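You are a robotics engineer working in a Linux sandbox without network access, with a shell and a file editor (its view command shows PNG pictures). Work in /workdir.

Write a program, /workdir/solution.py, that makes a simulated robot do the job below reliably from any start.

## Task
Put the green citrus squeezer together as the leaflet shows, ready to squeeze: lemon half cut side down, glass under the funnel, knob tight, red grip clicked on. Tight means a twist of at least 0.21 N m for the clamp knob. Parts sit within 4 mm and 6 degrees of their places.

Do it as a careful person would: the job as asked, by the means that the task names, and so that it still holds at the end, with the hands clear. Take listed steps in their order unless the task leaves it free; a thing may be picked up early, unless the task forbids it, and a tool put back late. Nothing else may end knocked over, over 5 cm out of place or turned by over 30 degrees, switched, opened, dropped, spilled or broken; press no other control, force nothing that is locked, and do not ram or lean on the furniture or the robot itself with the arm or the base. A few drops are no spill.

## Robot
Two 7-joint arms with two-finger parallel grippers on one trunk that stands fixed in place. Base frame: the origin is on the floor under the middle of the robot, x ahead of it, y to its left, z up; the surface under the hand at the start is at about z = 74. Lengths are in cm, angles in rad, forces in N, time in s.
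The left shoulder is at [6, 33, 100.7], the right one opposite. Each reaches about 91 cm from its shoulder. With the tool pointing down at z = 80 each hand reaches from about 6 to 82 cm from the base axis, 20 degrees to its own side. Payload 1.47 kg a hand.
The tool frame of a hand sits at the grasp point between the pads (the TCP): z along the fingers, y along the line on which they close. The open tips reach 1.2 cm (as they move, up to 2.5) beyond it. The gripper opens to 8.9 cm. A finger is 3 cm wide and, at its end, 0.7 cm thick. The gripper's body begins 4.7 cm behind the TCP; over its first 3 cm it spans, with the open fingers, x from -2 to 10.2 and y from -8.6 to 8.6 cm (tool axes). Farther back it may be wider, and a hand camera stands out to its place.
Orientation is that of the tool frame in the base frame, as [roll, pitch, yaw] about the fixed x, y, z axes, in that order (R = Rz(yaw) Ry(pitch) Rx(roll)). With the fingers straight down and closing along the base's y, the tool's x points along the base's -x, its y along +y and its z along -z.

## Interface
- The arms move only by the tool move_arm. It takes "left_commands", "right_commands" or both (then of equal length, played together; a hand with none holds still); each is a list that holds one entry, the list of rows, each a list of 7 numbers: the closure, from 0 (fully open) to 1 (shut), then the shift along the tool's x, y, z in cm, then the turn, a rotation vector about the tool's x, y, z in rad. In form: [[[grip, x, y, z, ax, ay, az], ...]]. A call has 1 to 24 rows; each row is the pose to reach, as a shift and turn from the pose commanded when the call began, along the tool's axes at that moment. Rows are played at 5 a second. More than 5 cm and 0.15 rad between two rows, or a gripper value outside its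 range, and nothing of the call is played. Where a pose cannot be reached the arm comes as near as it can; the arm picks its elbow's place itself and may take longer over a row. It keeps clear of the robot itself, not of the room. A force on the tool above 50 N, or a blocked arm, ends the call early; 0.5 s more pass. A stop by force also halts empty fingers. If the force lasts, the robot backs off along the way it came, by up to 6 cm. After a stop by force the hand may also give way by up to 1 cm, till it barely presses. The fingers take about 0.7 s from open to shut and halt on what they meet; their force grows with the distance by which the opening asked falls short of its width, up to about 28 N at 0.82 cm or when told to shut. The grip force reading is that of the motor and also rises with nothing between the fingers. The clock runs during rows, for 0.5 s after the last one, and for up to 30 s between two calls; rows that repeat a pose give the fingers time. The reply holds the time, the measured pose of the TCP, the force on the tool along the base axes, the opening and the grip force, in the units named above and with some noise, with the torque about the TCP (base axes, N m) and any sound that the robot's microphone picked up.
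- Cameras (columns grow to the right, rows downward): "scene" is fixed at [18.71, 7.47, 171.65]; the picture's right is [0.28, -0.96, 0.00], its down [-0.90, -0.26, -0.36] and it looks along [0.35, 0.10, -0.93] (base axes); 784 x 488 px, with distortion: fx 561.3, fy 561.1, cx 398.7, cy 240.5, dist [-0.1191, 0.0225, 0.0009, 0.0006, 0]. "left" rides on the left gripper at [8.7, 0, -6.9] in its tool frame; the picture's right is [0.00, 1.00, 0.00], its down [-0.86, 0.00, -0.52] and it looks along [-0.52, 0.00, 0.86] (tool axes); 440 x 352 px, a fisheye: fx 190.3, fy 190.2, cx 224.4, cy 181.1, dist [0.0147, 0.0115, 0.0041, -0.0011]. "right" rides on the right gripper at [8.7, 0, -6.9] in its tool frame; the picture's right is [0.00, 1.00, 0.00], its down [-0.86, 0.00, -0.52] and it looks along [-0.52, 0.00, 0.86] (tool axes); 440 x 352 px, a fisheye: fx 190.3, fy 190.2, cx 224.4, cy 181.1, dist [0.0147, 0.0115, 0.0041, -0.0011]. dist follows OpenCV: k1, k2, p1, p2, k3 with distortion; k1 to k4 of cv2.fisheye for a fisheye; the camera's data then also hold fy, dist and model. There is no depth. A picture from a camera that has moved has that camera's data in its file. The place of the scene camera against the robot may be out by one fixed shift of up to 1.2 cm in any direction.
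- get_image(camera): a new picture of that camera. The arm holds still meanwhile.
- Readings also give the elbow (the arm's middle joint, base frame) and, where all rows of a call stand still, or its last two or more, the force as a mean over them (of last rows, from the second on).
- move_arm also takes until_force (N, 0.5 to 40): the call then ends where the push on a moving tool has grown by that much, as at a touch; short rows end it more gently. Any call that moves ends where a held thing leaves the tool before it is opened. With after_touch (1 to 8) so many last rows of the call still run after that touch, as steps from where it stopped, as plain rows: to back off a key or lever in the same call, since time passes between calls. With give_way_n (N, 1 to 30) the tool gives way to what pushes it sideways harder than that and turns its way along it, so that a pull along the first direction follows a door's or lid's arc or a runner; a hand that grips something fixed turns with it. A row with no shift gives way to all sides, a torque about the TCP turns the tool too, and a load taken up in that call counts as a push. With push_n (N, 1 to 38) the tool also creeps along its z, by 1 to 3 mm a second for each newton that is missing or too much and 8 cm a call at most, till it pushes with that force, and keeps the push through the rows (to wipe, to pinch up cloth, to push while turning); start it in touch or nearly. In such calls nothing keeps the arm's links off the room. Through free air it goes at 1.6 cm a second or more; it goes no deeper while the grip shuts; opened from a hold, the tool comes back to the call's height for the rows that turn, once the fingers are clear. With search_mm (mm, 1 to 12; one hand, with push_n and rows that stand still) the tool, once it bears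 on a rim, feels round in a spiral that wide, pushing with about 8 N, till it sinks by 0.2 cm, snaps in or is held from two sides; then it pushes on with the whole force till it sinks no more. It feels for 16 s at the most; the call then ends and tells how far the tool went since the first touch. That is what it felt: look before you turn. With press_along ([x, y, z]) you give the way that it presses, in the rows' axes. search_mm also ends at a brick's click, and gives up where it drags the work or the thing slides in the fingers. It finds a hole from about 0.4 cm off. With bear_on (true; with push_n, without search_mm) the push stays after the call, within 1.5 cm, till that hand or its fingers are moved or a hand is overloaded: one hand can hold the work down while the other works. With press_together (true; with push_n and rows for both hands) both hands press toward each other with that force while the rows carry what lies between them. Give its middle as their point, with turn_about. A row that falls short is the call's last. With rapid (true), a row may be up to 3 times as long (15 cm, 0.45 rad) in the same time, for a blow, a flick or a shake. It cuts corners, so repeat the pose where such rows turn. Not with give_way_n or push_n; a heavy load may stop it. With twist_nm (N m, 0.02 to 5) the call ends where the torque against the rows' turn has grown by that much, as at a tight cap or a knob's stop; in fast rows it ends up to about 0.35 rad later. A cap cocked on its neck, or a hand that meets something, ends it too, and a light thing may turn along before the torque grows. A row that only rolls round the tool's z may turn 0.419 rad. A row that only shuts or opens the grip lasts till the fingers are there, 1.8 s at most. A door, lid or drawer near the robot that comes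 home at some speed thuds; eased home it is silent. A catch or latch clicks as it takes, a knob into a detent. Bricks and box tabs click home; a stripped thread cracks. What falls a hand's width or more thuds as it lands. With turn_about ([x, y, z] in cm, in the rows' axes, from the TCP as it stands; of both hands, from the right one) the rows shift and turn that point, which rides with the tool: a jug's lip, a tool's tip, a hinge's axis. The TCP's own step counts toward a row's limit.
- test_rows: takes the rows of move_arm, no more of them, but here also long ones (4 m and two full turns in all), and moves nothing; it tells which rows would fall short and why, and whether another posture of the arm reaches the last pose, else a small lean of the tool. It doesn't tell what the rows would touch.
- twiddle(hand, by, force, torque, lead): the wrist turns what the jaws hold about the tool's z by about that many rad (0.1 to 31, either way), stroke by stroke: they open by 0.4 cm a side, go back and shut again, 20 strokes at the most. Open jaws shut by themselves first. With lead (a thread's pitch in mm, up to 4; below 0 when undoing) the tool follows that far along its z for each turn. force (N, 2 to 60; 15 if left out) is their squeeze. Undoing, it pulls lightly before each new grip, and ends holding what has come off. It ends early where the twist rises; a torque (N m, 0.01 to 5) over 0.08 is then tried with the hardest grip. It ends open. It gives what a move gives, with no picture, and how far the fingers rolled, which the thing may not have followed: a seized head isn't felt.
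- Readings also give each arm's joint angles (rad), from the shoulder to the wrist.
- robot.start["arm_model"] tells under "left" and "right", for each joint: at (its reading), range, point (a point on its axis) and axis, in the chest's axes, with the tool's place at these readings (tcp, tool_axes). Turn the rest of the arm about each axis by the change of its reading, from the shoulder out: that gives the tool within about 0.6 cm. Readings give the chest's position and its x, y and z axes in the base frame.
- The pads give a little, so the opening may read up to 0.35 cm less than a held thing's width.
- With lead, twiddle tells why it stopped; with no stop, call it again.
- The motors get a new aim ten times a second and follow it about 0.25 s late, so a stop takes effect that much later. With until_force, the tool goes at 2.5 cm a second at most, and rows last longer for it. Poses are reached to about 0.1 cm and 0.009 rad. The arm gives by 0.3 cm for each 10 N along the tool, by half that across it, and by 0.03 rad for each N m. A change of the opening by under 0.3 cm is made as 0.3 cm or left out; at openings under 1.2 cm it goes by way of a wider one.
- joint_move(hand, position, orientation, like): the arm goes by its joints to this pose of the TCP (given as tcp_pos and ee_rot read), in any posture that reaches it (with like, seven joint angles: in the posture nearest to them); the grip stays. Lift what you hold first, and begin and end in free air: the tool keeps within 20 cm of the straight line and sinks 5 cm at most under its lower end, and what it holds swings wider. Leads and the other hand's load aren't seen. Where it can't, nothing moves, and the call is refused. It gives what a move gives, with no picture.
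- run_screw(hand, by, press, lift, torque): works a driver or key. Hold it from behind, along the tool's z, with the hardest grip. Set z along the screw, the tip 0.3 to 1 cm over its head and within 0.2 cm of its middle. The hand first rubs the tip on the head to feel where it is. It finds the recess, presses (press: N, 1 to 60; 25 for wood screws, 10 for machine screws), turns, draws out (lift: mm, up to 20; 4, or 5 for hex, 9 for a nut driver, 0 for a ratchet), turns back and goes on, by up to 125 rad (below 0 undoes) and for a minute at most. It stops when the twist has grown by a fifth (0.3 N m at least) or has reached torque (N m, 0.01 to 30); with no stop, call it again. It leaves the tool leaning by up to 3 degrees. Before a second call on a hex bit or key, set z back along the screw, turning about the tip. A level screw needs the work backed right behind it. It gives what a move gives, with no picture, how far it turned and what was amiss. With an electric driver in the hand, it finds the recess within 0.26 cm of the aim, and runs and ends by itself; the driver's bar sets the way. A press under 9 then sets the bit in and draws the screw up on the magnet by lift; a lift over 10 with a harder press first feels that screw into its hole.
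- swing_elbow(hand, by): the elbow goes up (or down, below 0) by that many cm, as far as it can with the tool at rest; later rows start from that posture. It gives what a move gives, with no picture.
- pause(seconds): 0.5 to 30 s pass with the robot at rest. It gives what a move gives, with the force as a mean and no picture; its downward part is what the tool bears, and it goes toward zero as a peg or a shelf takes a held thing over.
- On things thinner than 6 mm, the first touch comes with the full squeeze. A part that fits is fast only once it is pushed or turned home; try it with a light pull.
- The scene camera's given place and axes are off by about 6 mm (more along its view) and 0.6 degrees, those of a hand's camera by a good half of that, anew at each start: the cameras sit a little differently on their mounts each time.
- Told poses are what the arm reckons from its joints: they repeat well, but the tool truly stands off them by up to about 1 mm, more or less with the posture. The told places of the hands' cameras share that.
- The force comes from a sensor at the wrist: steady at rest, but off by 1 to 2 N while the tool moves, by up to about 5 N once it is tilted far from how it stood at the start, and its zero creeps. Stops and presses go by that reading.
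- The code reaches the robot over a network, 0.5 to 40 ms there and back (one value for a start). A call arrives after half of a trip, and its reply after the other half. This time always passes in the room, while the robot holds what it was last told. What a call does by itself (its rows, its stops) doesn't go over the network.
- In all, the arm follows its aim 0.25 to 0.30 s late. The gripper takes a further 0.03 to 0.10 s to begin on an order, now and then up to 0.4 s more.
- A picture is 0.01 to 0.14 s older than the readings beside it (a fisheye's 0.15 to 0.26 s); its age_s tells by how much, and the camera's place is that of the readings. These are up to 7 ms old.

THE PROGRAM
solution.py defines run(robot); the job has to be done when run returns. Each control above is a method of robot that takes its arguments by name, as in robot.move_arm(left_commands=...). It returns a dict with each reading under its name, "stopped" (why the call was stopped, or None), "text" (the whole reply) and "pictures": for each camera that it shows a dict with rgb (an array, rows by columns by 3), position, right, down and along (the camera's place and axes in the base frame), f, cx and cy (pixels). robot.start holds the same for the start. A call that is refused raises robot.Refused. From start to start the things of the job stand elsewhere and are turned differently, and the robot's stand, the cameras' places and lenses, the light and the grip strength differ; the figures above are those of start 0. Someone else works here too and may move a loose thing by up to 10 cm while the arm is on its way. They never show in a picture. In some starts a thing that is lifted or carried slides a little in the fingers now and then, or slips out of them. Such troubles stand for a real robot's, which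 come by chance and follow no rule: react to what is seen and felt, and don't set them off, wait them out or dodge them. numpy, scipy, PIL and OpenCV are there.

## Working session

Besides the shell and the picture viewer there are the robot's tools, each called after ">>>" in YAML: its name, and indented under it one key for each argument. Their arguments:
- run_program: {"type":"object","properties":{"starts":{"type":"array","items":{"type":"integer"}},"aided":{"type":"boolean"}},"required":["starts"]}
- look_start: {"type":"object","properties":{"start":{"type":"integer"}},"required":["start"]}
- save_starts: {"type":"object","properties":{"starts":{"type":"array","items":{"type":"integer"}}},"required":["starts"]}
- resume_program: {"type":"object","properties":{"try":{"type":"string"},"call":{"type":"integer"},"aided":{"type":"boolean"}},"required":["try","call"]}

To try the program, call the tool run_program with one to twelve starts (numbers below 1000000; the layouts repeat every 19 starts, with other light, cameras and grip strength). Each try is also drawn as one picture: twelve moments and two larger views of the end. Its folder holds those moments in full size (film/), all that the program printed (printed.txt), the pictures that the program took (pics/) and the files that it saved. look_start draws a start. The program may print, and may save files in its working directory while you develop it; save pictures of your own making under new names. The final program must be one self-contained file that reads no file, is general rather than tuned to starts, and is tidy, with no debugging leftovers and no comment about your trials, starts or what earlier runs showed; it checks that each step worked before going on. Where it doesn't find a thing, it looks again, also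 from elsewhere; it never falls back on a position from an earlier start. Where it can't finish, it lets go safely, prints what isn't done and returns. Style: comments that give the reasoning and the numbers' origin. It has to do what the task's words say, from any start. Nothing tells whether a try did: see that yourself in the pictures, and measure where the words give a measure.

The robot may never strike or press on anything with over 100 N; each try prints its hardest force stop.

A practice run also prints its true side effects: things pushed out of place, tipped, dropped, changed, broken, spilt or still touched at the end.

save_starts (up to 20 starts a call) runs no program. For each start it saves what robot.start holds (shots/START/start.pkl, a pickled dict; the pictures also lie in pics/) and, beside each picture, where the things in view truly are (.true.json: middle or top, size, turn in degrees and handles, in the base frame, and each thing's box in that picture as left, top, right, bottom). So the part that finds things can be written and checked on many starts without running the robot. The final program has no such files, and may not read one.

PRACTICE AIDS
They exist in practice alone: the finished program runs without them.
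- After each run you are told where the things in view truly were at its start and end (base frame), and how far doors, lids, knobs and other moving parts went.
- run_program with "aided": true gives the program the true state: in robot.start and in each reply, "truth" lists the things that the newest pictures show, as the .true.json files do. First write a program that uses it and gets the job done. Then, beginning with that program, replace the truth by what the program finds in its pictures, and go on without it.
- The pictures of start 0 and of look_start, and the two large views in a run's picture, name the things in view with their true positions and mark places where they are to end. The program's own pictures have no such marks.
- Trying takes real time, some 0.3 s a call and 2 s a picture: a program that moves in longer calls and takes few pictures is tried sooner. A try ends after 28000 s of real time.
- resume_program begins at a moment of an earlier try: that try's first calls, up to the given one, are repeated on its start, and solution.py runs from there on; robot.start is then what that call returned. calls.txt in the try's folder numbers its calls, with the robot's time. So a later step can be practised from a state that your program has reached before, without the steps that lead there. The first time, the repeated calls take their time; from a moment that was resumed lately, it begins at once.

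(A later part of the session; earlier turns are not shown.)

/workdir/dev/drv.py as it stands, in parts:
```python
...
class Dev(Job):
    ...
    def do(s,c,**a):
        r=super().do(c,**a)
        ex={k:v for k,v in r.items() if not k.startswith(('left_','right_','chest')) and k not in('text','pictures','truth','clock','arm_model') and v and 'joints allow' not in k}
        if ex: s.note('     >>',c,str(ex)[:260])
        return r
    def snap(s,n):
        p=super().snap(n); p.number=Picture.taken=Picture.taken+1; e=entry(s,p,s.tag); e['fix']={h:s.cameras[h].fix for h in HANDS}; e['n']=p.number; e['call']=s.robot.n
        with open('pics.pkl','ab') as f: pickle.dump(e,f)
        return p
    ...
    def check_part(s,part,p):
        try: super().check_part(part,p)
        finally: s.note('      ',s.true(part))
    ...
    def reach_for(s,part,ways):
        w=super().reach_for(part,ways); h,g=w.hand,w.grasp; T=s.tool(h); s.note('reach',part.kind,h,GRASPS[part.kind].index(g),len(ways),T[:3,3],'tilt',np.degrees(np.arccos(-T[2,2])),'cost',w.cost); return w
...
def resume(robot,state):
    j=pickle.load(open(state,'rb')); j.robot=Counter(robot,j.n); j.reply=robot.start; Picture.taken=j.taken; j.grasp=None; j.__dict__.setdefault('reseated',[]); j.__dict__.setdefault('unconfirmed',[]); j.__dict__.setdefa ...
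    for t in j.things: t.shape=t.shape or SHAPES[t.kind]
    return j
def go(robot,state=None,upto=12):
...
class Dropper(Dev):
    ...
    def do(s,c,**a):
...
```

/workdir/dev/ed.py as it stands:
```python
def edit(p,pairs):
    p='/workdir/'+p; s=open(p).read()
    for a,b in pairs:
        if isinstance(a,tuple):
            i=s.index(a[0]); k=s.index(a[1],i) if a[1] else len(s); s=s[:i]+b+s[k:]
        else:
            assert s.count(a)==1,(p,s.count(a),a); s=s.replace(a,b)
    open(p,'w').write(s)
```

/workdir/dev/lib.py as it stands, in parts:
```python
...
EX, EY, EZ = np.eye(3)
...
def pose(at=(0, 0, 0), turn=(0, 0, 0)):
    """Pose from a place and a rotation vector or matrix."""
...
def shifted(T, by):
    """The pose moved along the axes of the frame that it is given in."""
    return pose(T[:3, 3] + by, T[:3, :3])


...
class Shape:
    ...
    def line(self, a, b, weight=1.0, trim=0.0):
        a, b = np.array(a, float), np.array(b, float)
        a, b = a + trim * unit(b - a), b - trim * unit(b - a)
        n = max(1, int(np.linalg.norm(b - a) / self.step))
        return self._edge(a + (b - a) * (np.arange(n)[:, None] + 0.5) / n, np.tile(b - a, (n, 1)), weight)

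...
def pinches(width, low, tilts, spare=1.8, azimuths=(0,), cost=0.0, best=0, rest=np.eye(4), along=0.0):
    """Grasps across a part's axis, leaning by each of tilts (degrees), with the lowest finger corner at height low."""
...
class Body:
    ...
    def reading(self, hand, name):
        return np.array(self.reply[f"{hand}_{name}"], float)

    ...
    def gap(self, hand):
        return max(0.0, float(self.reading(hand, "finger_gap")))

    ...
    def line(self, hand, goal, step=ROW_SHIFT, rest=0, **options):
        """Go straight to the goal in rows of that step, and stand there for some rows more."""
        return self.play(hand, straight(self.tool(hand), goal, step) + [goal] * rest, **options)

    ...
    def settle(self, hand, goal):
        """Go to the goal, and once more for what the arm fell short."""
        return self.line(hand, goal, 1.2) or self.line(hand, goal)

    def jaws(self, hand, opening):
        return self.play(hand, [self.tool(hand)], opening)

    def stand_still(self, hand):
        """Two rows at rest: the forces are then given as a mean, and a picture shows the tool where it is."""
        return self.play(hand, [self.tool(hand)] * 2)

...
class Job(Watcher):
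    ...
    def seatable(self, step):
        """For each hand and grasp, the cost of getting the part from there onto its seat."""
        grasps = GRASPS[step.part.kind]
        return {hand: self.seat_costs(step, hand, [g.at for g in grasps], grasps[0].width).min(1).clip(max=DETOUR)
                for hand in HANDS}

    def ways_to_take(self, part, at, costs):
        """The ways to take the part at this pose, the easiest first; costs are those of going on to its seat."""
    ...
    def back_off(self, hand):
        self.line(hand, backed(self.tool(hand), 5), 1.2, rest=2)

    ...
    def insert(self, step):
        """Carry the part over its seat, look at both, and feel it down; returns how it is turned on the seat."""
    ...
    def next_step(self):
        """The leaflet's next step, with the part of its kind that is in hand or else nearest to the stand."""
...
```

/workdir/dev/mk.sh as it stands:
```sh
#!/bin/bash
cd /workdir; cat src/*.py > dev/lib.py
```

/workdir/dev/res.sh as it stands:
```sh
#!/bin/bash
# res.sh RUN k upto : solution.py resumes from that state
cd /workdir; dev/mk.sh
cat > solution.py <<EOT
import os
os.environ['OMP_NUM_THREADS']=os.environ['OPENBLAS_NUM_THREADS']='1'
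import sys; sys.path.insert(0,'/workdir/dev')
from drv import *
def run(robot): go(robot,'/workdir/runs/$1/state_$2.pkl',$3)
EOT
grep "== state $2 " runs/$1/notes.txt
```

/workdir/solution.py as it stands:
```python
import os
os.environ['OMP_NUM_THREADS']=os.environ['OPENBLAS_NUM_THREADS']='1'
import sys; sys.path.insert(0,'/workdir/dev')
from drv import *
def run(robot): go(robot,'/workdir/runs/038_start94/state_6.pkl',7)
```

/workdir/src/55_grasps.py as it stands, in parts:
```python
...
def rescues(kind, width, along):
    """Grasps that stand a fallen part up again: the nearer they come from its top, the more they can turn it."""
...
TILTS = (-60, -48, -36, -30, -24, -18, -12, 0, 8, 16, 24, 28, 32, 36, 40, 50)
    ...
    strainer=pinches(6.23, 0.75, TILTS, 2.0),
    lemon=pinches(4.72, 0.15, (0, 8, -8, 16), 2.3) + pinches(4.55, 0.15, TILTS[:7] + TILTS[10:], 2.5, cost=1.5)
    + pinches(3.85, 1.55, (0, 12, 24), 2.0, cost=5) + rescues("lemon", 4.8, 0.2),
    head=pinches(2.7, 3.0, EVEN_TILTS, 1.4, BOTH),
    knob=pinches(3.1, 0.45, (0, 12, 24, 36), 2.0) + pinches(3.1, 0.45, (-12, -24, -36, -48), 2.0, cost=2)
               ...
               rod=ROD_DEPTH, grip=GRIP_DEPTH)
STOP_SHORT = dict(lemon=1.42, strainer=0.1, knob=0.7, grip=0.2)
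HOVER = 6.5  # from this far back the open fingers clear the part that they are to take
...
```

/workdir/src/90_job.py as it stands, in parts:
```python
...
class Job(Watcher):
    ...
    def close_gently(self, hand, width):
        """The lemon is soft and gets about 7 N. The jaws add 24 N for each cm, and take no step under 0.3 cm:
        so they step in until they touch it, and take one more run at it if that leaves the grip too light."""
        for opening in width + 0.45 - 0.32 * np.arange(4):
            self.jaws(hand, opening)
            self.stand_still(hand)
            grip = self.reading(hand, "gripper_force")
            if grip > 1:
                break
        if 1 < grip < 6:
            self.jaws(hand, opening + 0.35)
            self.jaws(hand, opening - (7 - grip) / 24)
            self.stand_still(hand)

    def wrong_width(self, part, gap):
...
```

>>> resume_program:
  try: "038_start94"
  call: 263
  aided: true

```text
start 94: the program ran to its end; ended at 680 s after 38 calls; force stops 0; side effects: none; picture: runs/040_start94/film.png
truly, at the start (base frame, cm): squeezer stand middle [63.2, 5.0, 85.8], turned -90.0 degrees; drip dish middle [49.5, 9.6, 74.7], turned 90.0 degrees; juice glass middle [72.0, 38.4, 76.8], turned 93.0 degrees; spacer sleeve middle [68.4, 19.0, 76.4], turned 2.0 degrees; spacer sleeve middle [51.2, -1.3, 76.4], turned 166.0 degrees; funnel bracket middle [77.5, 23.9, 74.9], turned -87.0 degrees; juice funnel middle [51.4, 42.5, 76.2], turned 174.0 degrees; round strainer middle [77.9, 2.7, 74.8], turned -79.0 degrees; small lemon half middle [54.9, -23.9, 75.7], turned 173.0 degrees; squeezer head middle [54.3, -12.6, 78.1], turned 59.0 degrees; lever rod middle [81.4, -18.0, 74.7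], turned 85.0 degrees; clamp knob middle [67.9, -7.8, 75.0], turned 104.0 degrees; lever grip middle [45.1, -0.7, 75.2], turned -14.0 degrees; crank knob middle [51.2, 50.5, 75.6], turned -90.0 degrees
truly, at the end (base frame, cm): squeezer stand middle [63.2, 5.0, 85.8], turned -90.0 degrees; drip dish middle [61.7, 5.0, 76.1], turned 89.0 degrees; juice glass middle [61.8, 4.9, 78.5], turned -42.0 degrees; spacer sleeve middle [68.4, 19.0, 76.4], turned 2.0 degrees; spacer sleeve middle [68.0, 5.1, 81.2], turned -179.0 degrees; funnel bracket middle [63.5, 5.0, 84.4], turned -90.0 degrees; juice funnel middle [61.8, 5.0, 84.2], turned 39.0 degrees; round strainer middle [61.7, 5.0, 86.6], turned -65.0 degrees; small lemon half middle [61.6, 5.0, 87.7], turned -39.0 degrees; squeezer head middle [54.3, -12.6, 78.1], turned 59.0 degrees; lever rod middle [81.4, -18.0, 74.7], turned 85.0 degrees; clamp knob middle [67.9, -7.8, 75.0], turned 104.0 degrees; lever grip middle [45.1, -0.7, 75.2], turned -14.0 degrees; crank knob middle [51.2, 50.5, 75.6], turned -90.0 degrees; mill paddle middle [50.2, 61.0, 78.7], turned -90.0 degrees; crown nut middle [60.2, 50.5, 74.8], turned -90.0 degrees
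['sleeve not fitted', 'head not fitted'] 680.1 cpu 3
```

```bash
cd /workdir; cat runs/040_start94/notes.txt | cut -c1-200; for r in 037_start81 038_start85 038_start98 033_start59 026_start38; do echo $r; grep -B8 -m1 "TROUBLE the lemon" runs/$r/notes.txt | grep -v near | cut -c1-170; grep "== state 6" runs/$r/notes.txt; done; dev/res.sh 038_start85 6 7
```

```text
 265 p61     612 reach lemon right 1 8 [55.83 -23.28 83.13] tilt 8.03 cost 1.57
 266 p62     612 hover lemon 0.80 [-0.11 -0.05 -0.03 | -0.0 0.0 -0.0]
 266 p62     612        true-mine [0.10 0.06 0.23] yaw 173.0 tilt 0
 266 p62     612   near knob 0.00 0.00
 266 p62     612   near head 0.76 308.16
 278 p62     628 closed lemon 4.68 5.40
 282 p64     631 hold 45.46 49.33 [-0.03 -0.00 -0.00 | 0.0 0.1 -0.0] [-0.03 -0.00 -0.00]
 282 p64     631        true-mine [0.16 0.04 0.21] yaw 173.0 tilt 0
 285 p65     638 hold 49.13 54.21 [0.04 -0.00 0.02 | -0.0 -0.7 0.0] [0.02 -0.00 0.02]
 285 p65     638        true-mine [-0.05 -0.09 0.24] yaw -38.0 tilt 0
 285 p65     638 stand 0.67 0.69 175.48 [-0.04 0.03 0.00]
 288 p65     641 lowered 1.45 [-0.20 0.20 -0.30]
 291 p66     644 seated 1 0.79 [-0.03 -0.06 0.16] 0.00
 299 p68     670 seated 3 0.75 [-0.03 -0.06 0.13] 0.00
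 299 p68     670        true-mine [-0.05 0.00 0.25] yaw -39.0 tilt 2 | stand true-mine [0.04 0.01 -0.24] yaw -90.0 tilt 0
 299 p68     670 == state 7 call 299 cpu 3
037_start81
 226 p57     516      >> move_arm {'stops so far': '1, the hardest at 50 N'}
 226 p57     516 closed lemon 4.48 5.70
 227 p57     517      >> move_arm {'stops so far': '1, the hardest at 50 N'}
 229 p58     519      >> move_arm {'stops so far': '1, the hardest at 50 N'}
 230 p59     519 hold 41.82 49.24 [0.05 -0.00 -0.03 | 0.0 -2.4 -0.0] [-0.02 -0.00 -0.03]
 230 p59     519        true-mine [-0.03 0.08 0.19] yaw 167.0 tilt 0
 231 p59     524      >> move_arm {'stopped': 'stopped in row 24 (right hand): the held thing left the tool; the commanded pose is now the measured one', 'stops so far': 
 232 p59     525      >> move_arm {'stops so far': '1, the hardest at 50 N'}
 232 p59     525 TROUBLE the lemon not where expected None []
 214 p56     486 == state 6 call 214 cpu 48
038_start85
 207 p52     482 eased [-0.02 0.01 0.03 | -0.3 0.2 90.0] 0.70 [0.06 0.05 -0.01]
 210 p53     484 seated 1 0.71 [0.05 0.03 0.17] 2.05
 217 p55     507 seated 3 0.71 [0.15 -0.06 0.04] 2.07
 217 p55     507        true-mine [0.07 -0.01 0.02] yaw -145.0 tilt 2 | stand true-mine [-0.02 -0.04 -0.34] yaw 168.0 tilt 0
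 217 p55     507 == state 6 call 217 cpu 44
 219 p55     517 reach lemon right 8 8 [42.44 -38.03 83.53] tilt 7.91 cost 1.29
 220 p56     517 hover lemon 0.12 [-0.63 0.08 0.01 | 0.0 0.0 -0.0]
 220 p56     517        true-mine [4.91 -0.31 0.19] yaw 77.0 tilt 0
 220 p56     517 TROUBLE the lemon not where expected None []
 217 p55     507 == state 6 call 217 cpu 44
038_start98
 249 p58     605 closed lemon 4.49 5.50
 253 p60     608 hold 44.35 48.59 [0.00 -0.00 0.01 | -0.0 -1.1 0.0] [-0.03 -0.00 0.00]
 253 p60     608        true-mine [-0.01 -0.03 0.26] yaw -30.0 tilt 0
 254 p60     609      >> move_arm {'stopped': 'stopped in row 5 (left hand): the held thing left the tool; the commanded pose is now the measured one', 'stopped in row 5 
 255 p60     610 TROUBLE the lemon not where expected None []
 237 p57     575 == state 6 call 237 cpu 45
033_start59
 221 p58     553 eased [0.06 -0.08 -0.02 | 0.0 -0.3 -59.6] 2.40 [-0.03 -0.08 0.02]
 224 p59     556 seated 1 0.68 [0.02 -0.05 0.16] 2.19
 231 p61     580 seated 3 0.68 [0.06 0.05 0.03] 1.68
 231 p61     580        true-mine [0.02 0.01 -0.04] yaw 74.0 tilt 2 | stand true-mine [-0.03 -0.01 -0.30] yaw 173.0 tilt 0
 231 p61     580 == state 6 call 231 cpu 112
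 234 p61     594 reach lemon left 8 72 [51.11 -13.26 83.43] tilt 7.91
 235 p62     594 hover lemon 0.04 [0.72 -0.07 0.00 | -0.0 -0.0 0.0]
 235 p62     594        true-mine [8.26 -2.72 0.18] yaw 4.0 tilt 0
 235 p62     594 TROUBLE the lemon not where expected None []
 231 p61     580 == state 6 call 231 cpu 112
026_start38
 185 p51     393 hover lemon 0.63 [-0.16 -0.04 0.01 | -0.0 0.0 0.0]
 185 p51     393        true-mine [0.07 0.00 0.03] yaw 104.0 tilt 0
 189 p51     399 closed lemon 4.37 22.00
 190 p51     400      >> move_arm {'stopped': 'stopped in row 1 (left hand): the held thing left the tool; the commanded pose is now the measured one', 'stopped in row 1 
 191 p51     401 TROUBLE the lemon not where expected None []
 183 p50     389 == state 6 call 183 cpu 64
 217 p55     507 == state 6 call 217 cpu 44
```

```bash
cd /workdir; cat > solution.py <<'EOT'
import os
os.environ['OMP_NUM_THREADS']=os.environ['OPENBLAS_NUM_THREADS']='1'
import sys; sys.path.insert(0,'/workdir/dev')
from drv import *
def run(robot):
    c=round(robot.start['clock'])
    r={486:'037_start81',575:'038_start98',507:'038_start85'}[min((486,575,507),key=lambda k:abs(k-c))]
    go(robot,f'/workdir/runs/{r}/state_6.pkl',7)
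EOT
```

```text
(no output)
```

>>> resume_program:
  try: "037_start81"
  call: 214
  aided: true

```text
start 81: the program ran to its end; ended at 567 s after 35 calls; force stops 1, the hardest at 50 N; side effects: none; picture: runs/041_start81/film.png
truly, at the start (base frame, cm): squeezer stand middle [55.5, 7.0, 85.8], turned -1.0 degrees; drip dish middle [38.6, 15.3, 74.7], turned 151.0 degrees; juice glass middle [38.3, 4.3, 76.8], turned 176.0 degrees; spacer sleeve middle [63.9, -5.6, 76.4], turned -36.0 degrees; spacer sleeve middle [67.7, 5.4, 76.4], turned -52.0 degrees; funnel bracket middle [49.8, 36.4, 74.9], turned -102.0 degrees; juice funnel middle [60.1, 22.8, 76.2], turned 78.0 degrees; round strainer middle [35.6, -11.8, 74.8], turned 139.0 degrees; small lemon half middle [38.7, -21.8, 75.7], turned 167.0 degrees; squeezer head middle [53.5, -16.2, 78.1], turned 85.0 degrees; lever rod middle [57.8, -28.2, 74.7], turned 81.0 degrees; clamp knob middle [36.1, -2.7, 75.0], turned -116.0 degrees; lever grip middle [69.9, -18.2, 75.2], turned -104.0 degrees
truly, at the end (base frame, cm): squeezer stand middle [55.5, 7.0, 85.8], turned -1.0 degrees; drip dish middle [55.4, 5.4, 76.1], turned -136.0 degrees; juice glass middle [55.5, 5.4, 78.5], turned 145.0 degrees; spacer sleeve middle [63.9, -5.6, 76.4], turned -36.0 degrees; spacer sleeve middle [55.6, 11.7, 81.2], turned -54.0 degrees; funnel bracket middle [55.5, 7.3, 84.4], turned -1.0 degrees; juice funnel middle [55.4, 5.5, 84.2], turned -89.0 degrees; round strainer middle [55.3, 5.4, 86.6], turned -43.0 degrees; small lemon half middle [55.4, 5.2, 87.7], turned 76.0 degrees; squeezer head middle [53.5, -16.2, 78.1], turned 85.0 degrees; lever rod middle [57.8, -28.2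, 74.7], turned 81.0 degrees; clamp knob middle [36.1, -2.7, 75.0], turned -116.0 degrees; lever grip middle [69.9, -18.2, 75.2], turned -104.0 degrees; mill paddle middle [40.2, 56.0, 78.7], turned -90.0 degrees; crank knob middle [41.2, 45.5, 75.6], turned -90.0 degrees; thumb nut middle [50.2, 52.0, 74.6], turned -90.0 degrees
240 6lemon the lemon not where expected None []
['sleeve not fitted', 'head not fitted'] 567.2 cpu 3
```

>>> resume_program:
  try: "038_start98"
  call: 237
  aided: true

```text
start 98: the program ran to its end; ended at 652 s after 38 calls; force stops 0; side effects: none; picture: runs/042_start98/film.png
truly, at the start (base frame, cm): squeezer stand middle [65.0, 10.1, 85.8], turned -102.0 degrees; drip dish middle [46.9, 1.6, 74.7], turned -159.0 degrees; juice glass middle [73.0, 25.7, 76.8], turned 48.0 degrees; spacer sleeve middle [69.3, 40.7, 76.4], turned 77.0 degrees; spacer sleeve middle [77.9, 5.0, 76.4], turned -6.0 degrees; funnel bracket middle [58.7, 31.0, 74.9], turned -148.0 degrees; juice funnel middle [48.5, 15.7, 76.2], turned 55.0 degrees; round strainer middle [77.7, -6.9, 74.8], turned 9.0 degrees; small lemon half middle [62.4, -8.0, 75.7], turned -30.0 degrees; squeezer head middle [48.5, -9.6, 78.1], turned 67.0 degrees; lever rod middle [76.8, -18.2, 74.7], turned 91.0 degrees; clamp knob middle [47.9, -21.9, 75.0], turned -169.0 degrees; lever grip middle [68.4, -20.4, 75.2], turned -175.0 degrees
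truly, at the end (base frame, cm): squeezer stand middle [65.0, 10.1, 85.8], turned -102.0 degrees; drip dish middle [63.5, 10.5, 76.1], turned 128.0 degrees; juice glass middle [63.6, 10.4, 78.5], turned -129.0 degrees; spacer sleeve middle [69.3, 40.7, 76.4], turned 77.0 degrees; spacer sleeve middle [69.6, 9.2, 81.2], turned -79.0 degrees; funnel bracket middle [65.3, 10.0, 84.4], turned -102.0 degrees; juice funnel middle [63.6, 10.5, 84.2], turned 163.0 degrees; round strainer middle [63.6, 10.6, 86.6], turned -4.0 degrees; small lemon half middle [63.5, 10.5, 87.7], turned 33.0 degrees; squeezer head middle [48.5, -9.6, 78.1], turned 67.0 degrees; lever rod middle [76.8, -18.2, 74.7], turned 91.0 degrees; clamp knob middle [47.9, -21.9, 75.0], turned -169.0 degrees; lever grip middle [68.4, -20.4, 75.2], turned -175.0 degrees; crank knob middle [51.2, 50.5, 75.6], turned -90.0 degrees; mill paddle middle [50.2, 61.0, 78.7], turned -90.0 degrees; crown nut middle [60.2, 50.5, 74.8], turned -90.0 degrees
['sleeve not fitted', 'head not fitted'] 652.5 cpu 4
```

```bash
cd /workdir; grep -v "near\|stops so far': '1, the hardest at 50 N'}$" runs/041_start81/notes.txt | cut -c1-230; grep -v near runs/042_start98/notes.txt | cut -c1-200
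```

```text
 219 p56     510 reach lemon right 2 8 [39.81 -22.43 83.20] tilt 8.08 cost 1.12
 220 p57     510 hover lemon 0.91 [-0.01 -0.03 -0.01 | -0.0 -0.0 -0.0]
 220 p57     510        true-mine [-0.11 0.10 0.18] yaw 167.0 tilt 0
 232 p57     526 closed lemon 4.68 4.70
 236 p59     529 hold 44.76 48.04 [0.09 -0.00 0.04 | 0.0 -3.9 0.0] [0.01 -0.00 0.04]
 236 p59     529        true-mine [-0.13 0.09 0.12] yaw 167.0 tilt 0
 238 p60     534 hold 41.35 52.42 [-0.00 -0.00 0.00 | 0.0 1.7 0.0] [0.04 -0.00 -0.00]
 238 p60     534        true-mine [0.07 0.14 0.16] yaw 76.0 tilt 0
 238 p60     534 stand 0.60 0.72 204.07 [0.12 0.00 -0.01]
 239 p60     535      >> move_arm {'stopped': 'stopped in row 1 (right hand): the held thing left the tool; the commanded pose is now the measured one', 'stops so far': '1, the hardest at 50 N', 'stopped in row 1 (right hand)': 't
 240 p60     536 TROUBLE the lemon not where expected None []
 240 p60     536 seated 0 0.00 [0.00 0.00 0.00] 0.00
 247 p62     557 seated 2 0.71 [0.04 -0.26 0.02] 0.00
 247 p62     557        true-mine [-0.01 -0.24 0.15] yaw 76.0 tilt 2 | stand true-mine [0.05 0.04 -0.34] yaw -1.0 tilt 0
 247 p62     557 == state 7 call 247 cpu 3
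 241 p57     594 reach lemon left 2 12 [61.78 -7.17 83.11] tilt 8.08 cost 1.57
 242 p58     594 hover lemon 0.85 [-0.22 0.07 -0.01 | 0.0 0.0 -0.0]
 242 p58     594        true-mine [0.02 -0.11 0.21] yaw -30.0 tilt 0
 254 p58     611 closed lemon 4.63 6.40
 258 p60     614 hold 36.03 49.21 [0.11 0.00 0.06 | -0.0 -5.1 -0.0] [-0.01 0.00 0.05]
 258 p60     614        true-mine [0.04 -0.09 0.21] yaw -30.0 tilt 0
 260 p61     618 hold 46.15 52.09 [-0.00 -0.00 0.03 | 0.0 0.6 0.0] [0.01 -0.00 0.03]
 260 p61     618        true-mine [0.07 -0.02 0.19] yaw 33.0 tilt 0
 260 p61     618 stand 0.60 0.68 200.89 [0.02 0.04 -0.00]
 263 p61     621 lowered 1.40 [0.30 0.50 0.40]
 266 p62     624 seated 1 0.85 [0.10 0.05 0.13] 0.00
 273 p64     643 seated 3 0.74 [0.08 0.06 0.12] 0.00
 273 p64     643        true-mine [0.03 0.00 0.26] yaw 33.0 tilt 2 | stand true-mine [0.04 -0.08 -0.22] yaw -102.0 tilt 0
 273 p64     643 == state 7 call 273 cpu 4
```

```bash
cd /workdir; cat > solution.py <<'EOT'
import os
os.environ['OMP_NUM_THREADS']=os.environ['OPENBLAS_NUM_THREADS']='1'
import sys; sys.path.insert(0,'/workdir/dev')
from drv import *
def run(robot):
    j=resume(robot,'/workdir/runs/037_start81/state_6.pkl'); step=j.next_step(); p=step.part
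    w=j.reach_for(p,j.ways_to_take(p,p.pose,j.seatable(step))); h=w.hand
    j.check_part(p,j.snap(h))
    f=lambda: '%.2f/%.1f'%(j.gap(h),j.reading(h,'gripper_force'))
    for low,tilt,o in ((0.15,0,4.55),(0.15,0,4.4),(0.15,0,4.25),(0.15,8,4.4),(0.15,-8,4.4),(0.0,0,4.4)):
        g=pinches(4.7,low,(tilt,),2.5)[0]
        goal=p.pose@w.turn@g.at
        j.line(h,shifted(goal,0.8*EZ),1.2); j.settle(h,goal); out=[]
        for oo in (5.2,o+0.35,o):
            j.jaws(h,oo); j.stand_still(h); out.append(f())
        out.append('Fz%.1f'%j.reading(h,'contact_force')[2])
        j.line(h,shifted(goal,0.6*EZ),rest=2); out.append('up '+f())
        for k in range(3):
            j.do('pause',seconds=5); out.append(f())
        j.line(h,goal,rest=2)
        print(low,tilt,o,*out)
        j.jaws(h,6.5)
    j.back_off(h)
EOT
```

```text
(no output)
```

>>> resume_program:
  try: "037_start81"
  call: 214

```text
start 81: the program ran to its end; ended at 680 s after 97 calls; force stops 0; side effects: none; picture: runs/043_start81/film.png
truly, at the start (base frame, cm): squeezer stand middle [55.5, 7.0, 85.8], turned -1.0 degrees; drip dish middle [38.6, 15.3, 74.7], turned 151.0 degrees; juice glass middle [38.3, 4.3, 76.8], turned 176.0 degrees; spacer sleeve middle [63.9, -5.6, 76.4], turned -36.0 degrees; spacer sleeve middle [67.7, 5.4, 76.4], turned -52.0 degrees; funnel bracket middle [49.8, 36.4, 74.9], turned -102.0 degrees; juice funnel middle [60.1, 22.8, 76.2], turned 78.0 degrees; round strainer middle [35.6, -11.8, 74.8], turned 139.0 degrees; small lemon half middle [38.7, -21.8, 75.7], turned 167.0 degrees; squeezer head middle [53.5, -16.2, 78.1], turned 85.0 degrees; lever rod middle [57.8, -28.2, 74.7], turned 81.0 degrees; clamp knob middle [36.1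, -2.7, 75.0], turned -116.0 degrees; lever grip middle [69.9, -18.2, 75.2], turned -104.0 degrees
truly, at the end (base frame, cm): squeezer stand middle [55.5, 7.0, 85.8], turned -1.0 degrees; drip dish middle [55.4, 5.4, 76.1], turned -136.0 degrees; juice glass middle [55.5, 5.4, 78.5], turned 145.0 degrees; spacer sleeve middle [63.9, -5.6, 76.4], turned -36.0 degrees; spacer sleeve middle [55.6, 11.7, 81.2], turned -54.0 degrees; funnel bracket middle [55.5, 7.3, 84.4], turned -1.0 degrees; juice funnel middle [55.4, 5.5, 84.2], turned -89.0 degrees; round strainer middle [55.3, 5.4, 86.6], turned -43.0 degrees; small lemon half middle [38.7, -21.9, 75.7], turned 165.0 degrees; squeezer head middle [53.5, -16.2, 78.1], turned 85.0 degrees; lever rod middle [57.8, -28.2, 74.7], turned 81.0 degrees; clamp knob middle [36.1, -2.7, 75.0], turned -116.0 degrees; lever grip middle [69.9, -18.2, 75.2], turned -104.0 degrees; mill paddle middle [40.2, 56.0, 78.7], turned -90.0 degrees; crank knob middle [41.2, 45.5, 75.6], turned -90.0 degrees; thumb nut middle [50.2, 52.0, 74.6], turned -90.0 degrees
0.15 0 4.55 5.19/0.1 4.89/0.1 4.76/4.6 Fz1.3 up 4.76/5.3 4.76/4.8 4.76/5.1 4.76/5.5
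0.15 0 4.4 5.19/0.1 4.89/2.9 4.76/9.0 Fz0.8 up 4.76/8.9 4.76/10.0 4.76/9.3 4.76/9.3
0.15 0 4.25 5.24/0.1 4.80/5.0 4.72/13.1 Fz0.6 up 4.72/12.8 4.72/12.7 4.72/12.6 4.72/12.6
0.15 8 4.4 5.19/0.0 4.80/0.2 4.68/6.4 Fz0.9 up 4.68/6.1 4.68/6.5 4.68/6.3 4.68/6.3
0.15 -8 4.4 5.19/0.0 4.76/1.1 4.63/6.6 Fz0.9 up 4.63/6.9 4.63/7.3 4.63/6.5 4.63/6.9
0.0 0 4.4 5.19/0.1 4.91/2.2 4.76/10.6 Fz0.8 up 4.76/10.8 4.76/11.0 4.76/10.8 4.76/11.0
```

```bash
cd /workdir; cat > /tmp/e.py <<'EOF'
import sys; sys.path.insert(0,'dev')
from ed import edit
edit('src/55_grasps.py',[
('''    lemon=pinches(4.72, 0.15, (0, 8, -8, 16), 2.3) + pinches(4.55, 0.15, TILTS[:7] + TILTS[10:], 2.5, cost=1.5)
    + pinches(3.85, 1.55, (0, 12, 24), 2.0, cost=5) + rescues("lemon", 4.8, 0.2),
''','''    lemon=pinches(4.76, 0.08, (0,), 2.3) + pinches(4.66, 0.08, (-8, -4, 4, 8), 2.4, cost=1)
    + pinches(4.55, 0.08, [t for t in TILTS if abs(t) > 8], 2.5, cost=2)
    + pinches(3.85, 1.55, (0, 12, 24), 2.0, cost=6) + rescues("lemon", 4.8, 0.2),
'''),
("STOP_SHORT = dict(lemon=1.42,","STOP_SHORT = dict(lemon=1.47,"),
])
edit('src/90_job.py',[
('''        """The lemon is soft and gets about 7 N. The jaws add 24 N for each cm, and take no step under 0.3 cm:
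        so they step in until they touch it, and take one more run at it if that leaves the grip too light."""
        for opening in width + 0.45 - 0.32 * np.arange(4):
            self.jaws(hand, opening)
            self.stand_still(hand)
            grip = self.reading(hand, "gripper_force")
            if grip > 1:
                break
        if 1 < grip < 6:
            self.jaws(hand, opening + 0.35)
            self.jaws(hand, opening - (7 - grip) / 24)
            self.stand_still(hand)
''','''        """Step in on the lemon by the jaws' least step, which adds 7 N: a full grip would shoot the dome out."""
        for step in range(5):
            self.jaws(hand, width + 0.29 - 0.32 * step)
            self.stand_still(hand)
            if self.reading(hand, "gripper_force") > 5:
                break
'''),
])
EOF
python3 /tmp/e.py; dev/mk.sh; cat > solution.py <<'EOT'
import os
os.environ['OMP_NUM_THREADS']=os.environ['OPENBLAS_NUM_THREADS']='1'
import sys; sys.path.insert(0,'/workdir/dev')
from drv import *
def run(robot):
    j=resume(robot,'/workdir/runs/037_start81/state_6.pkl'); step=j.next_step(); p=step.part
    w=j.reach_for(p,j.ways_to_take(p,p.pose,j.seatable(step))); h=w.hand
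    j.check_part(p,j.snap(h))
    f=lambda: '%.2f/%.1f'%(j.gap(h),j.reading(h,'gripper_force'))
    for low,tilt,o in ((0.08,0,4.0),(0.08,0,0)):
        g=pinches(4.7,low,(tilt,),2.5)[0]
        goal=p.pose@w.turn@g.at
        j.line(h,shifted(goal,0.8*EZ),1.2); j.settle(h,goal); out=[]
        for oo in (5.2,4.8,4.4,o):
            j.jaws(h,oo); j.stand_still(h); out.append(f())
        out.append('Fz%.1f'%j.reading(h,'contact_force')[2])
        j.line(h,shifted(goal,0.6*EZ),rest=2); out.append('up '+f())
        for k in range(3):
            j.do('pause',seconds=5); out.append(f())
        j.line(h,goal,rest=2)
        print(low,tilt,o,*out)
        j.jaws(h,6.5)
    j.back_off(h)
EOT
```

```text
(no output)
```

>>> resume_program:
  try: "037_start81"
  call: 214

```text
start 81: the program ran to its end; ended at 555 s after 37 calls; force stops 0; side effects: none; picture: runs/044_start81/film.png
truly, at the start (base frame, cm): squeezer stand middle [55.5, 7.0, 85.8], turned -1.0 degrees; drip dish middle [38.6, 15.3, 74.7], turned 151.0 degrees; juice glass middle [38.3, 4.3, 76.8], turned 176.0 degrees; spacer sleeve middle [63.9, -5.6, 76.4], turned -36.0 degrees; spacer sleeve middle [67.7, 5.4, 76.4], turned -52.0 degrees; funnel bracket middle [49.8, 36.4, 74.9], turned -102.0 degrees; juice funnel middle [60.1, 22.8, 76.2], turned 78.0 degrees; round strainer middle [35.6, -11.8, 74.8], turned 139.0 degrees; small lemon half middle [38.7, -21.8, 75.7], turned 167.0 degrees; squeezer head middle [53.5, -16.2, 78.1], turned 85.0 degrees; lever rod middle [57.8, -28.2, 74.7], turned 81.0 degrees; clamp knob middle [36.1, -2.7, 75.0], turned -116.0 degrees; lever grip middle [69.9, -18.2, 75.2], turned -104.0 degrees
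truly, at the end (base frame, cm): squeezer stand middle [55.5, 7.0, 85.8], turned -1.0 degrees; drip dish middle [55.4, 5.4, 76.1], turned -136.0 degrees; juice glass middle [55.5, 5.4, 78.5], turned 145.0 degrees; spacer sleeve middle [63.9, -5.6, 76.4], turned -36.0 degrees; spacer sleeve middle [55.6, 11.7, 81.2], turned -54.0 degrees; funnel bracket middle [55.5, 7.3, 84.4], turned -1.0 degrees; juice funnel middle [55.4, 5.5, 84.2], turned -89.0 degrees; round strainer middle [55.3, 5.4, 86.6], turned -43.0 degrees; small lemon half middle [38.7, -21.8, 75.7], turned 168.0 degrees; squeezer head middle [53.5, -16.2, 78.1], turned 85.0 degrees; lever rod middle [57.8, -28.2, 74.7], turned 81.0 degrees; clamp knob middle [36.1, -2.7, 75.0], turned -116.0 degrees; lever grip middle [69.9, -18.2, 75.2], turned -104.0 degrees
0.08 0 4.0 5.24/0.0 4.89/1.8 4.72/10.9 4.68/17.2 Fz0.0 up 4.68/16.9 4.68/17.0 4.68/16.8 4.68/16.9
0.08 0 0 5.19/0.1 4.89/2.2 4.72/11.0 4.63/23.3 Fz-0.1 up 4.63/24.2 4.63/23.4 4.63/23.2 4.63/23.0
```

```bash
cd /workdir; cat > /tmp/e.py <<'EOF'
import sys; sys.path.insert(0,'dev')
from ed import edit
edit('src/90_job.py',[
('''which adds 7 N: a full grip would shoot the dome out."""''','''each worth 7 N: it is soft, and a full grip may shoot it out."""'''),
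('''"gripper_force") > 5:
                break''','''"gripper_force") > 8:
                break'''),
])
EOF
python3 /tmp/e.py; dev/mk.sh; cat src/10_geom.py src/20_shape.py; sed -n 140,240p src/30_parts.py
```

```text
from collections import defaultdict, namedtuple
from functools import cached_property, lru_cache
from itertools import product

import cv2
import numpy as np
from numpy.linalg import inv
from scipy import ndimage
from scipy.optimize import linear_sum_assignment
from scipy.spatial import cKDTree
from scipy.spatial.transform import Rotation

TABLE = 74.0  # height of the work top, from the task's description
HANDS = ("left", "right")
EX, EY, EZ = np.eye(3)


def other(hand):
    return HANDS[hand == "left"]


def side(hand):
    return 1 if hand == "left" else -1


# ---------------------------------------------------------------- geometry
# A pose is a 4 x 4 matrix; lengths are in cm and angles in rad throughout.

def unit(v):
    v = np.asarray(v, float)
    return v / (np.linalg.norm(v, axis=-1, keepdims=True) + 1e-12)


def pose(at=(0, 0, 0), turn=(0, 0, 0)):
    """Pose from a place and a rotation vector or matrix."""
    T = np.eye(4)
    turn = np.array(turn, float)
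    T[:3, :3] = turn if turn.ndim == 2 else cv2.Rodrigues(turn)[0]
    T[:3, 3] = at
    return T


def yawed(angle, at=(0, 0, 0)):
    return pose(at, EZ * angle)


def apply(T, points):
    return np.asarray(points, float) @ T[:3, :3].T + T[:3, 3]


def shifted(T, by):
    """The pose moved along the axes of the frame that it is given in."""
    return pose(T[:3, 3] + by, T[:3, :3])


def rotvec(R):
    return Rotation.from_matrix(R).as_rotvec()


def yaw_of(T):
    return np.arctan2(T[1, 0], T[0, 0])


def heading(angle):
    return np.array([np.cos(angle), np.sin(angle), 0.0])


def wrap(angle, period=2 * np.pi):
    return (angle + period / 2) % period - period / 2


def angle_between(a, b):
    return np.arccos(np.clip(unit(a) @ unit(b), -1, 1))


def swing(a, b):
    """Rotation vector of the shortest turn that takes direction a to b."""
    return unit(np.cross(a, b)) * angle_between(a, b)


def turned_about(T, point, turn):
    return pose(point, turn) @ pose(-np.asarray(point, float)) @ T


# ---------------------------------------------------------------- shapes
# A shape is a set of outlines that show as edges in a picture, convex solids
# that tell which of them are hidden from a given eye, and points on its skin
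# that the arm has to keep clear of.

EDGE_STEP = 0.22  # about four pixels in a close-up
SKIN_STEP = 0.45  # finer than a fingertip is thick


def frustum_planes(r0, z0, r1, z1, sides=24):
    a = np.arange(sides) * 2 * np.pi / sides
    slope = (r1 - r0) / (z1 - z0)
    side = np.c_[np.cos(a), np.sin(a), np.full(sides, -slope), np.full(sides, r0 - slope * z0)]
    return side / np.hypot(1, slope)


def prism_planes(outline):
    p = np.asarray(outline, float)
    d = unit(np.roll(p, -1, 0) - p)
    n = np.c_[d[:, 1], -d[:, 0]]
    return np.c_[n, np.zeros(len(p)), (n * p).sum(1)]


def capped(planes, z0, z1):
    return np.vstack([planes, [0, 0, -1, -z0], [0, 0, 1, z1]])


def rectangle(x0, x1, y0, y1):
    return [(x0, y0), (x1, y0), (x1, y1), (x0, y1)]


def square(half):
    return rectangle(-half, half, -half, half)


def polygon(radius, corners, phase=0.0):
    return [tuple(radius * heading(phase + k * 2 * np.pi / corners)[:2]) for k in range(corners)]


def ray_span(planes, points, rays, shrink):
    """Where each ray (0 at its point, 1 at the eye) enters and leaves a convex solid."""
    planes = np.float32(planes)
    room = planes[:, 3:] - np.float32(shrink) - planes[:, :3] @ np.float32(points.T)
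    rate = planes[:, :3] @ np.float32(rays.T) + np.float32(1e-12)
    t = room / rate
    return np.where(rate < 0, t, -9).max(0), np.where(rate > 0, t, 9).min(0)


class Shape:
    def __init__(self, step=EDGE_STEP, skin_step=SKIN_STEP):
        self.step, self.skin_step = step, skin_step
        self.points, self.tangents, self.weights = np.zeros((0, 3)), np.zeros((0, 3)), np.zeros(0)
        self.smooth, self.solids, self.skin = [], [], np.zeros((0, 3))
        self.frame = np.eye(4)

    def at(self, frame):
        """What is added from here on is given in this frame."""
        self.frame = frame
        return self

    def _edge(self, points, tangents, weight):
        self.points = np.vstack([self.points, apply(self.frame, points)])
        self.tangents = np.vstack([self.tangents, unit(tangents) @ self.frame[:3, :3].T])
        self.weights = np.r_[self.weights, np.full(len(points), weight)]
        return self

    def circle(self, r, z, weight=1.0):
        n = max(12, int(2 * np.pi * r / self.step))
        c, s = np.cos(np.arange(n) * 2 * np.pi / n), np.sin(np.arange(n) * 2 * np.pi / n)
        return self._edge(np.c_[r * c, r * s, np.full(n, z)], np.c_[-s, c, np.zeros(n)], weight)

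    def line(self, a, b, weight=1.0, trim=0.0):
        a, b = np.array(a, float), np.array(b, float)
        a, b = a + trim * unit(b - a), b - trim * unit(b - a)
        n = max(1, int(np.linalg.norm(b - a) / self.step))
        return self._edge(a + (b - a) * (np.arange(n)[:, None] + 0.5) / n, np.tile(b - a, (n, 1)), weight)

    def loop(self, outline, z, weight=1.0, trim=0.0):
        for a, b in zip(outline, list(outline[1:]) + [outline[0]]):
            self.line((*a, z), (*b, z), weight, trim)
        return self

    def solid(self, planes, bore=None):
        def placed(p):
            n = p[:, :3] @ self.frame[:3, :3].T
            return np.c_[n, p[:, 3] + n @ self.frame[:3, 3]]
        self.solids.append((placed(planes), None if bore is None else placed(bore)))
        return self

    def _spaced(self, a, b):
        return np.linspace(a, b, 2 + int(np.linalg.norm(np.subtract(b, a)) / self.skin_step))

    def lathe(self, profile, bore=None, weight=1.0, opaque=True):
        """A convex body of revolution from (radius, z) pairs, rising; it shows its silhouette."""
        rows, planes, rings = [], [], [(profile[-1][0] / 2, profile[-1][1])] if bore is None else []
        for (r0, z0), (r1, z1) in zip(profile, profile[1:]):
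            length = np.hypot(r1 - r0, z1 - z0)
            n = max(1, int(length / self.step))
            for f in (np.arange(n) + 0.5) / n:
                rows.append((r0 + f * (r1 - r0), z0 + f * (z1 - z0), (z1 - z0) / length, (r0 - r1) / length))
            planes.append(frustum_planes(r0, z0, r1, z1, 24 if max(r0, r1) > 1.3 else 12))
            rings.extend(self._spaced((r0, z0), (r1, z1)))
        for r, z in rings:
            a = self._spaced(0, 2 * np.pi * r)[1:] / r
            self.skin = np.vstack([self.skin, apply(self.frame, np.c_[r * np.cos(a), r * np.sin(a), 0 * a + z])])
        if weight:
            self.smooth.append((self.frame, np.array(rows), weight))
        return self.solid(capped(np.vstack(planes), profile[0][1], profile[-1][1]), bore) if opaque else self

    def block(self, outline, z0, z1, bore=None, weight=1.0, trim=0.3, inset=0.0):
        """A prism; its upright edges are drawn in by inset where they are rounded."""
        corners = np.array(outline, float)
        if weight:
            self.loop(outline, z1, weight, trim).loop(outline, z0, weight / 2, trim)
            for p in corners - inset * np.sign(corners - corners.mean(0)):
                self.line((*p, z0), (*p, z1), weight / 2, trim)
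        sides = prism_planes(outline)
        wall = np.vstack([self._spaced(a, b)[1:] for a, b in zip(corners, np.roll(corners, -1, 0))])
        (x0, y0), (x1, y1) = corners.min(0), corners.max(0)
        top = np.array([(x, y, z1) for x in self._spaced(x0, x1) for y in self._spaced(y0, y1)])
        skin = [top[(top @ sides[:, :3].T < sides[:, 3]).all(1)]]
        skin += [np.c_[wall, np.full(len(wall), z)] for z in self._spaced(z0, z1)]
        self.skin = np.vstack([self.skin, apply(self.frame, np.vstack(skin))])
        return self.solid(capped(sides, z0, z1), bore)

    def covered_by(self, parts):
        """A copy whose edges are also hidden by other shapes, given with their poses in this one's frame."""
        copy = Shape(self.step)
        copy.points, copy.tangents, copy.weights, copy.smooth = self.points, self.tangents, self.weights, self.smooth
        for shape, at in [(self, np.eye(4))] + parts:
            copy.at(at).skin = np.vstack([copy.skin, apply(at, shape.skin)])
            for planes, bore in shape.solids:
                copy.solid(planes, bore)
        return copy

    @cached_property
    def ball(self):
        """Middle and radius of a ball that holds the shape."""
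        points = np.vstack([self.skin, self.points])
        middle = (points.min(0) + points.max(0)) / 2
        return middle, np.linalg.norm(points - middle, axis=1).max()

    @cached_property
    def beads(self):
        """A few skin points, about 1.2 cm apart, that stand for the shape while it is carried."""
        return self.skin[np.unique(np.round(self.skin / 1.2), axis=0, return_index=True)[1]]

    def hides(self, points, eye, shrink=0.04):
        """Which points the solids hide; a shrink below 0 makes the solids fatter."""
        middle, radius = self.ball
        rays = eye - points
        t = np.clip(((middle - points) * rays).sum(1) / (rays * rays).sum(1), 0, 1)
        near = np.flatnonzero(np.linalg.norm(points + t[:, None] * rays - middle, axis=1) < radius + 0.5)
        hidden = np.zeros(len(points), bool)
        for planes, bore in self.solids if len(near) else ():
            t0, t1 = ray_span(planes, points[near], rays[near], shrink)
            t0, t1 = np.maximum(t0, 0), np.minimum(t1, 1)
            hit = t0 < t1
            if bore is not None:
                b0, b1 = ray_span(bore, points[near], rays[near], -shrink)
                hit &= ~((b0 <= t0) & (b1 >= t1))
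            hidden[near[hit]] = True
        return hidden

    def outline(self, eye):
        """Points, tangents and weights of the edges that an eye (in the shape's frame) sees."""
        P, T, W = [self.points], [self.tangents], [self.weights]
        for frame, rows, weight in self.smooth:
            e = apply(inv(frame), eye)
            r, z, nr, nz = rows.T
            cos = (r * nr + (z - e[2]) * nz) / (np.hypot(e[0], e[1]) * nr + 1e-9)
            ok = np.abs(cos) < 0.995
            for side in (-1, 1):
                a = np.arctan2(e[1], e[0]) + side * np.arccos(np.clip(cos, -1, 1))
                p = np.c_[r * np.cos(a), r * np.sin(a), z]
                t = unit(np.cross(np.c_[nr * np.cos(a), nr * np.sin(a), nz], p - e))
                P.append(apply(frame, p))
                T.append(t @ frame[:3, :3].T)
                W.append(weight * ok)
        P, T, W = np.vstack(P), np.vstack(T), np.concatenate(W)
        keep = (W > 0) & ~self.hides(P, eye)
        return P[keep], T[keep], W[keep]

LENGTHS = dict(grip=GRIP_LENGTH, knob=1.96, sleeve=4.76)  # of the parts whose outline is the same end for end


def end_for_end(kind):
    return pose((0, 0, LENGTHS[kind]), np.pi * EX)


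def rests(kind):
    """The ways in which a part may lie, the usual one first."""
    return [LYING.get(kind, np.eye(4))] + FALLEN.get(kind, [])


# What shows against the table: each part's colour, and its silhouette where that isn't its whole shape.
PAINT = dict(stand="green", glass="clear", sleeve="black", knob="black", lemon="yellow", grip="red")
CLEARNESS = defaultdict(lambda: 1.0, glass=0.65)  # the glass's edges get that share of the others' support
SILHOUETTES = dict(SHAPES, stand=base_shape(), glass=Shape().lathe([(2.1, 0), (2.64, 5.62)]))
ROUND_KINDS = ("dish", "glass", "sleeve", "funnel", "strainer", "lemon")


def on_end(at):
    return abs(at[2, 2]) > 0.9


def spins(kind, at):
    """Whether a turn about the upright leaves the part as it is."""
    return kind in ROUND_KINDS and on_end(at)


class Thing:
    """A shape somewhere: its pose is in the base frame, or in the tool frame of the hand that carries it."""

    def __init__(self, kind, at, carrier=None, shape=None):
        self.kind, self.pose, self.carrier = kind, at, carrier
        self.shape = shape or SHAPES[kind]

    @property
    def middle(self):
        return apply(self.pose, self.shape.ball[0])


# ---------------------------------------------------------------- the gripper
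# Sizes from the task's description and from a look with the other hand's camera.

FULL_GAP = 8.88
FINGER_HALF_WIDTH = 1.55
CAMERA_MOUNT = pose((8.65, 0, -6.94), unit([[0, 1, 0], [-0.856, 0, -0.517], [-0.517, 0, 0.856]]).T)


def tip_reach(gap):
    """How far the tips stand beyond the TCP: they swing on 5.5 cm links, 1.2 cm when open, 2.5 cm at most."""
    return np.sqrt(5.5 ** 2 - (gap / 2 - 0.9) ** 2) - 3.0


def pointing(azimuth, tilt):
    """Tool axes with the fingers down, leaning by tilt toward the azimuth; at tilt > 0 the camera is on the low side."""
    return (yawed(azimuth) @ pose(turn=np.diag([-1.0, 1, -1])) @ pose(turn=EY * -tilt))[:3, :3]


@lru_cache(None)
def hand_balls(gap):
    """Rows of x, y, z and radius in the tool frame: exact at the fingers, 3 mm too large elsewhere."""
    g, tip, balls = gap / 2, tip_reach(gap), []
    for s in (-1, 1):
        balls += [(x, s * (g + 0.33), tip - z, 0.33) for x in (-1.25, -0.4, 0.4, 1.25) for z in (0.3, 1.0)]
        balls += [(x, s * (g + 0.7), tip - z, 0.7) for x in (-0.9, 0, 0.9) for z in (2.1, 3.2)]
        balls += [(x, s * (g + 1.0), tip - 4.7, 1.2) for x in (-0.6, 0.6)]
        balls += [(0, s * (3.3 + 0.4 * gap), tip - 6, 1.3), (0, s * (5 + 0.33 * gap), tip - 7.6, 1.3)]
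        balls += [(0, s * 2.8, -7.3, 2.8), (0, s * 2.1, -10, 3.5), (0, s * 1.1, -13, 4.1)]
    balls += [(x, y, -6, 1.4) for x in (-1.2, 1.2) for y in (-4, -2, 0, 2, 4)]
    balls += [(0, 0, z, 4.3) for z in (-17, -21, -26)]
    balls += [(-4.4, y, z, 1.85) for y in (-1.6, 0, 1.6) for z in (-9.2, -11.1)]  # the box opposite the camera
    balls += [(9.2, 0, -8.3, 2.4), (6.8, 0, -10.3, 1.1), (5, 0, -11.6, 1.1)]  # the camera and its stalk
    return np.array(balls)


@lru_cache(None)
def hand_shape(gap):
    """The hand as it hides things, and the fingers' outline against the table as its own camera sees it."""
    g, tip, w, s = gap / 2, tip_reach(gap), FINGER_HALF_WIDTH, Shape(0.15, 2.0)
    for k in (-1, 1):
        s.line((w - 0.11, k * (g + 0.25), tip - 0.1), (w - 0.11, k * (g + 0.55), tip - 0.1), 3)
        s.line((w, k * (g + 0.69), tip - 0.3), (w, k * (g + 0.69), tip - 1.3))
        if gap > 3:
            s.line((1.15, k * g, tip - 0.2), (-1.15, k * g, tip - 0.2))
            s.line((-1.45, k * g, tip - 0.6), (-1.45, k * g, tip - 2.6))
        s.block(rectangle(-w, w, *sorted((k * g, k * (g + 0.66)))), tip - 4, tip, weight=0)
        s.block(rectangle(-1.1, 1.1, *sorted((k * g, k * (g + 1.4)))), tip - 4, tip - 1.4, weight=0)
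        s.block(rectangle(-1.6, 1.6, *sorted((k * g, k * (g + 2.0)))), tip - 7, tip - 3.8, weight=0)
        s.block(rectangle(-1.2, 1.2, *sorted((k * 2.0, k * (6 + 0.3 * gap)))), -9, tip - 5, weight=0)
    s.block(rectangle(-2.6, 2.6, -5.2, 5.2), -15, -4.7, weight=0)
    return s
```

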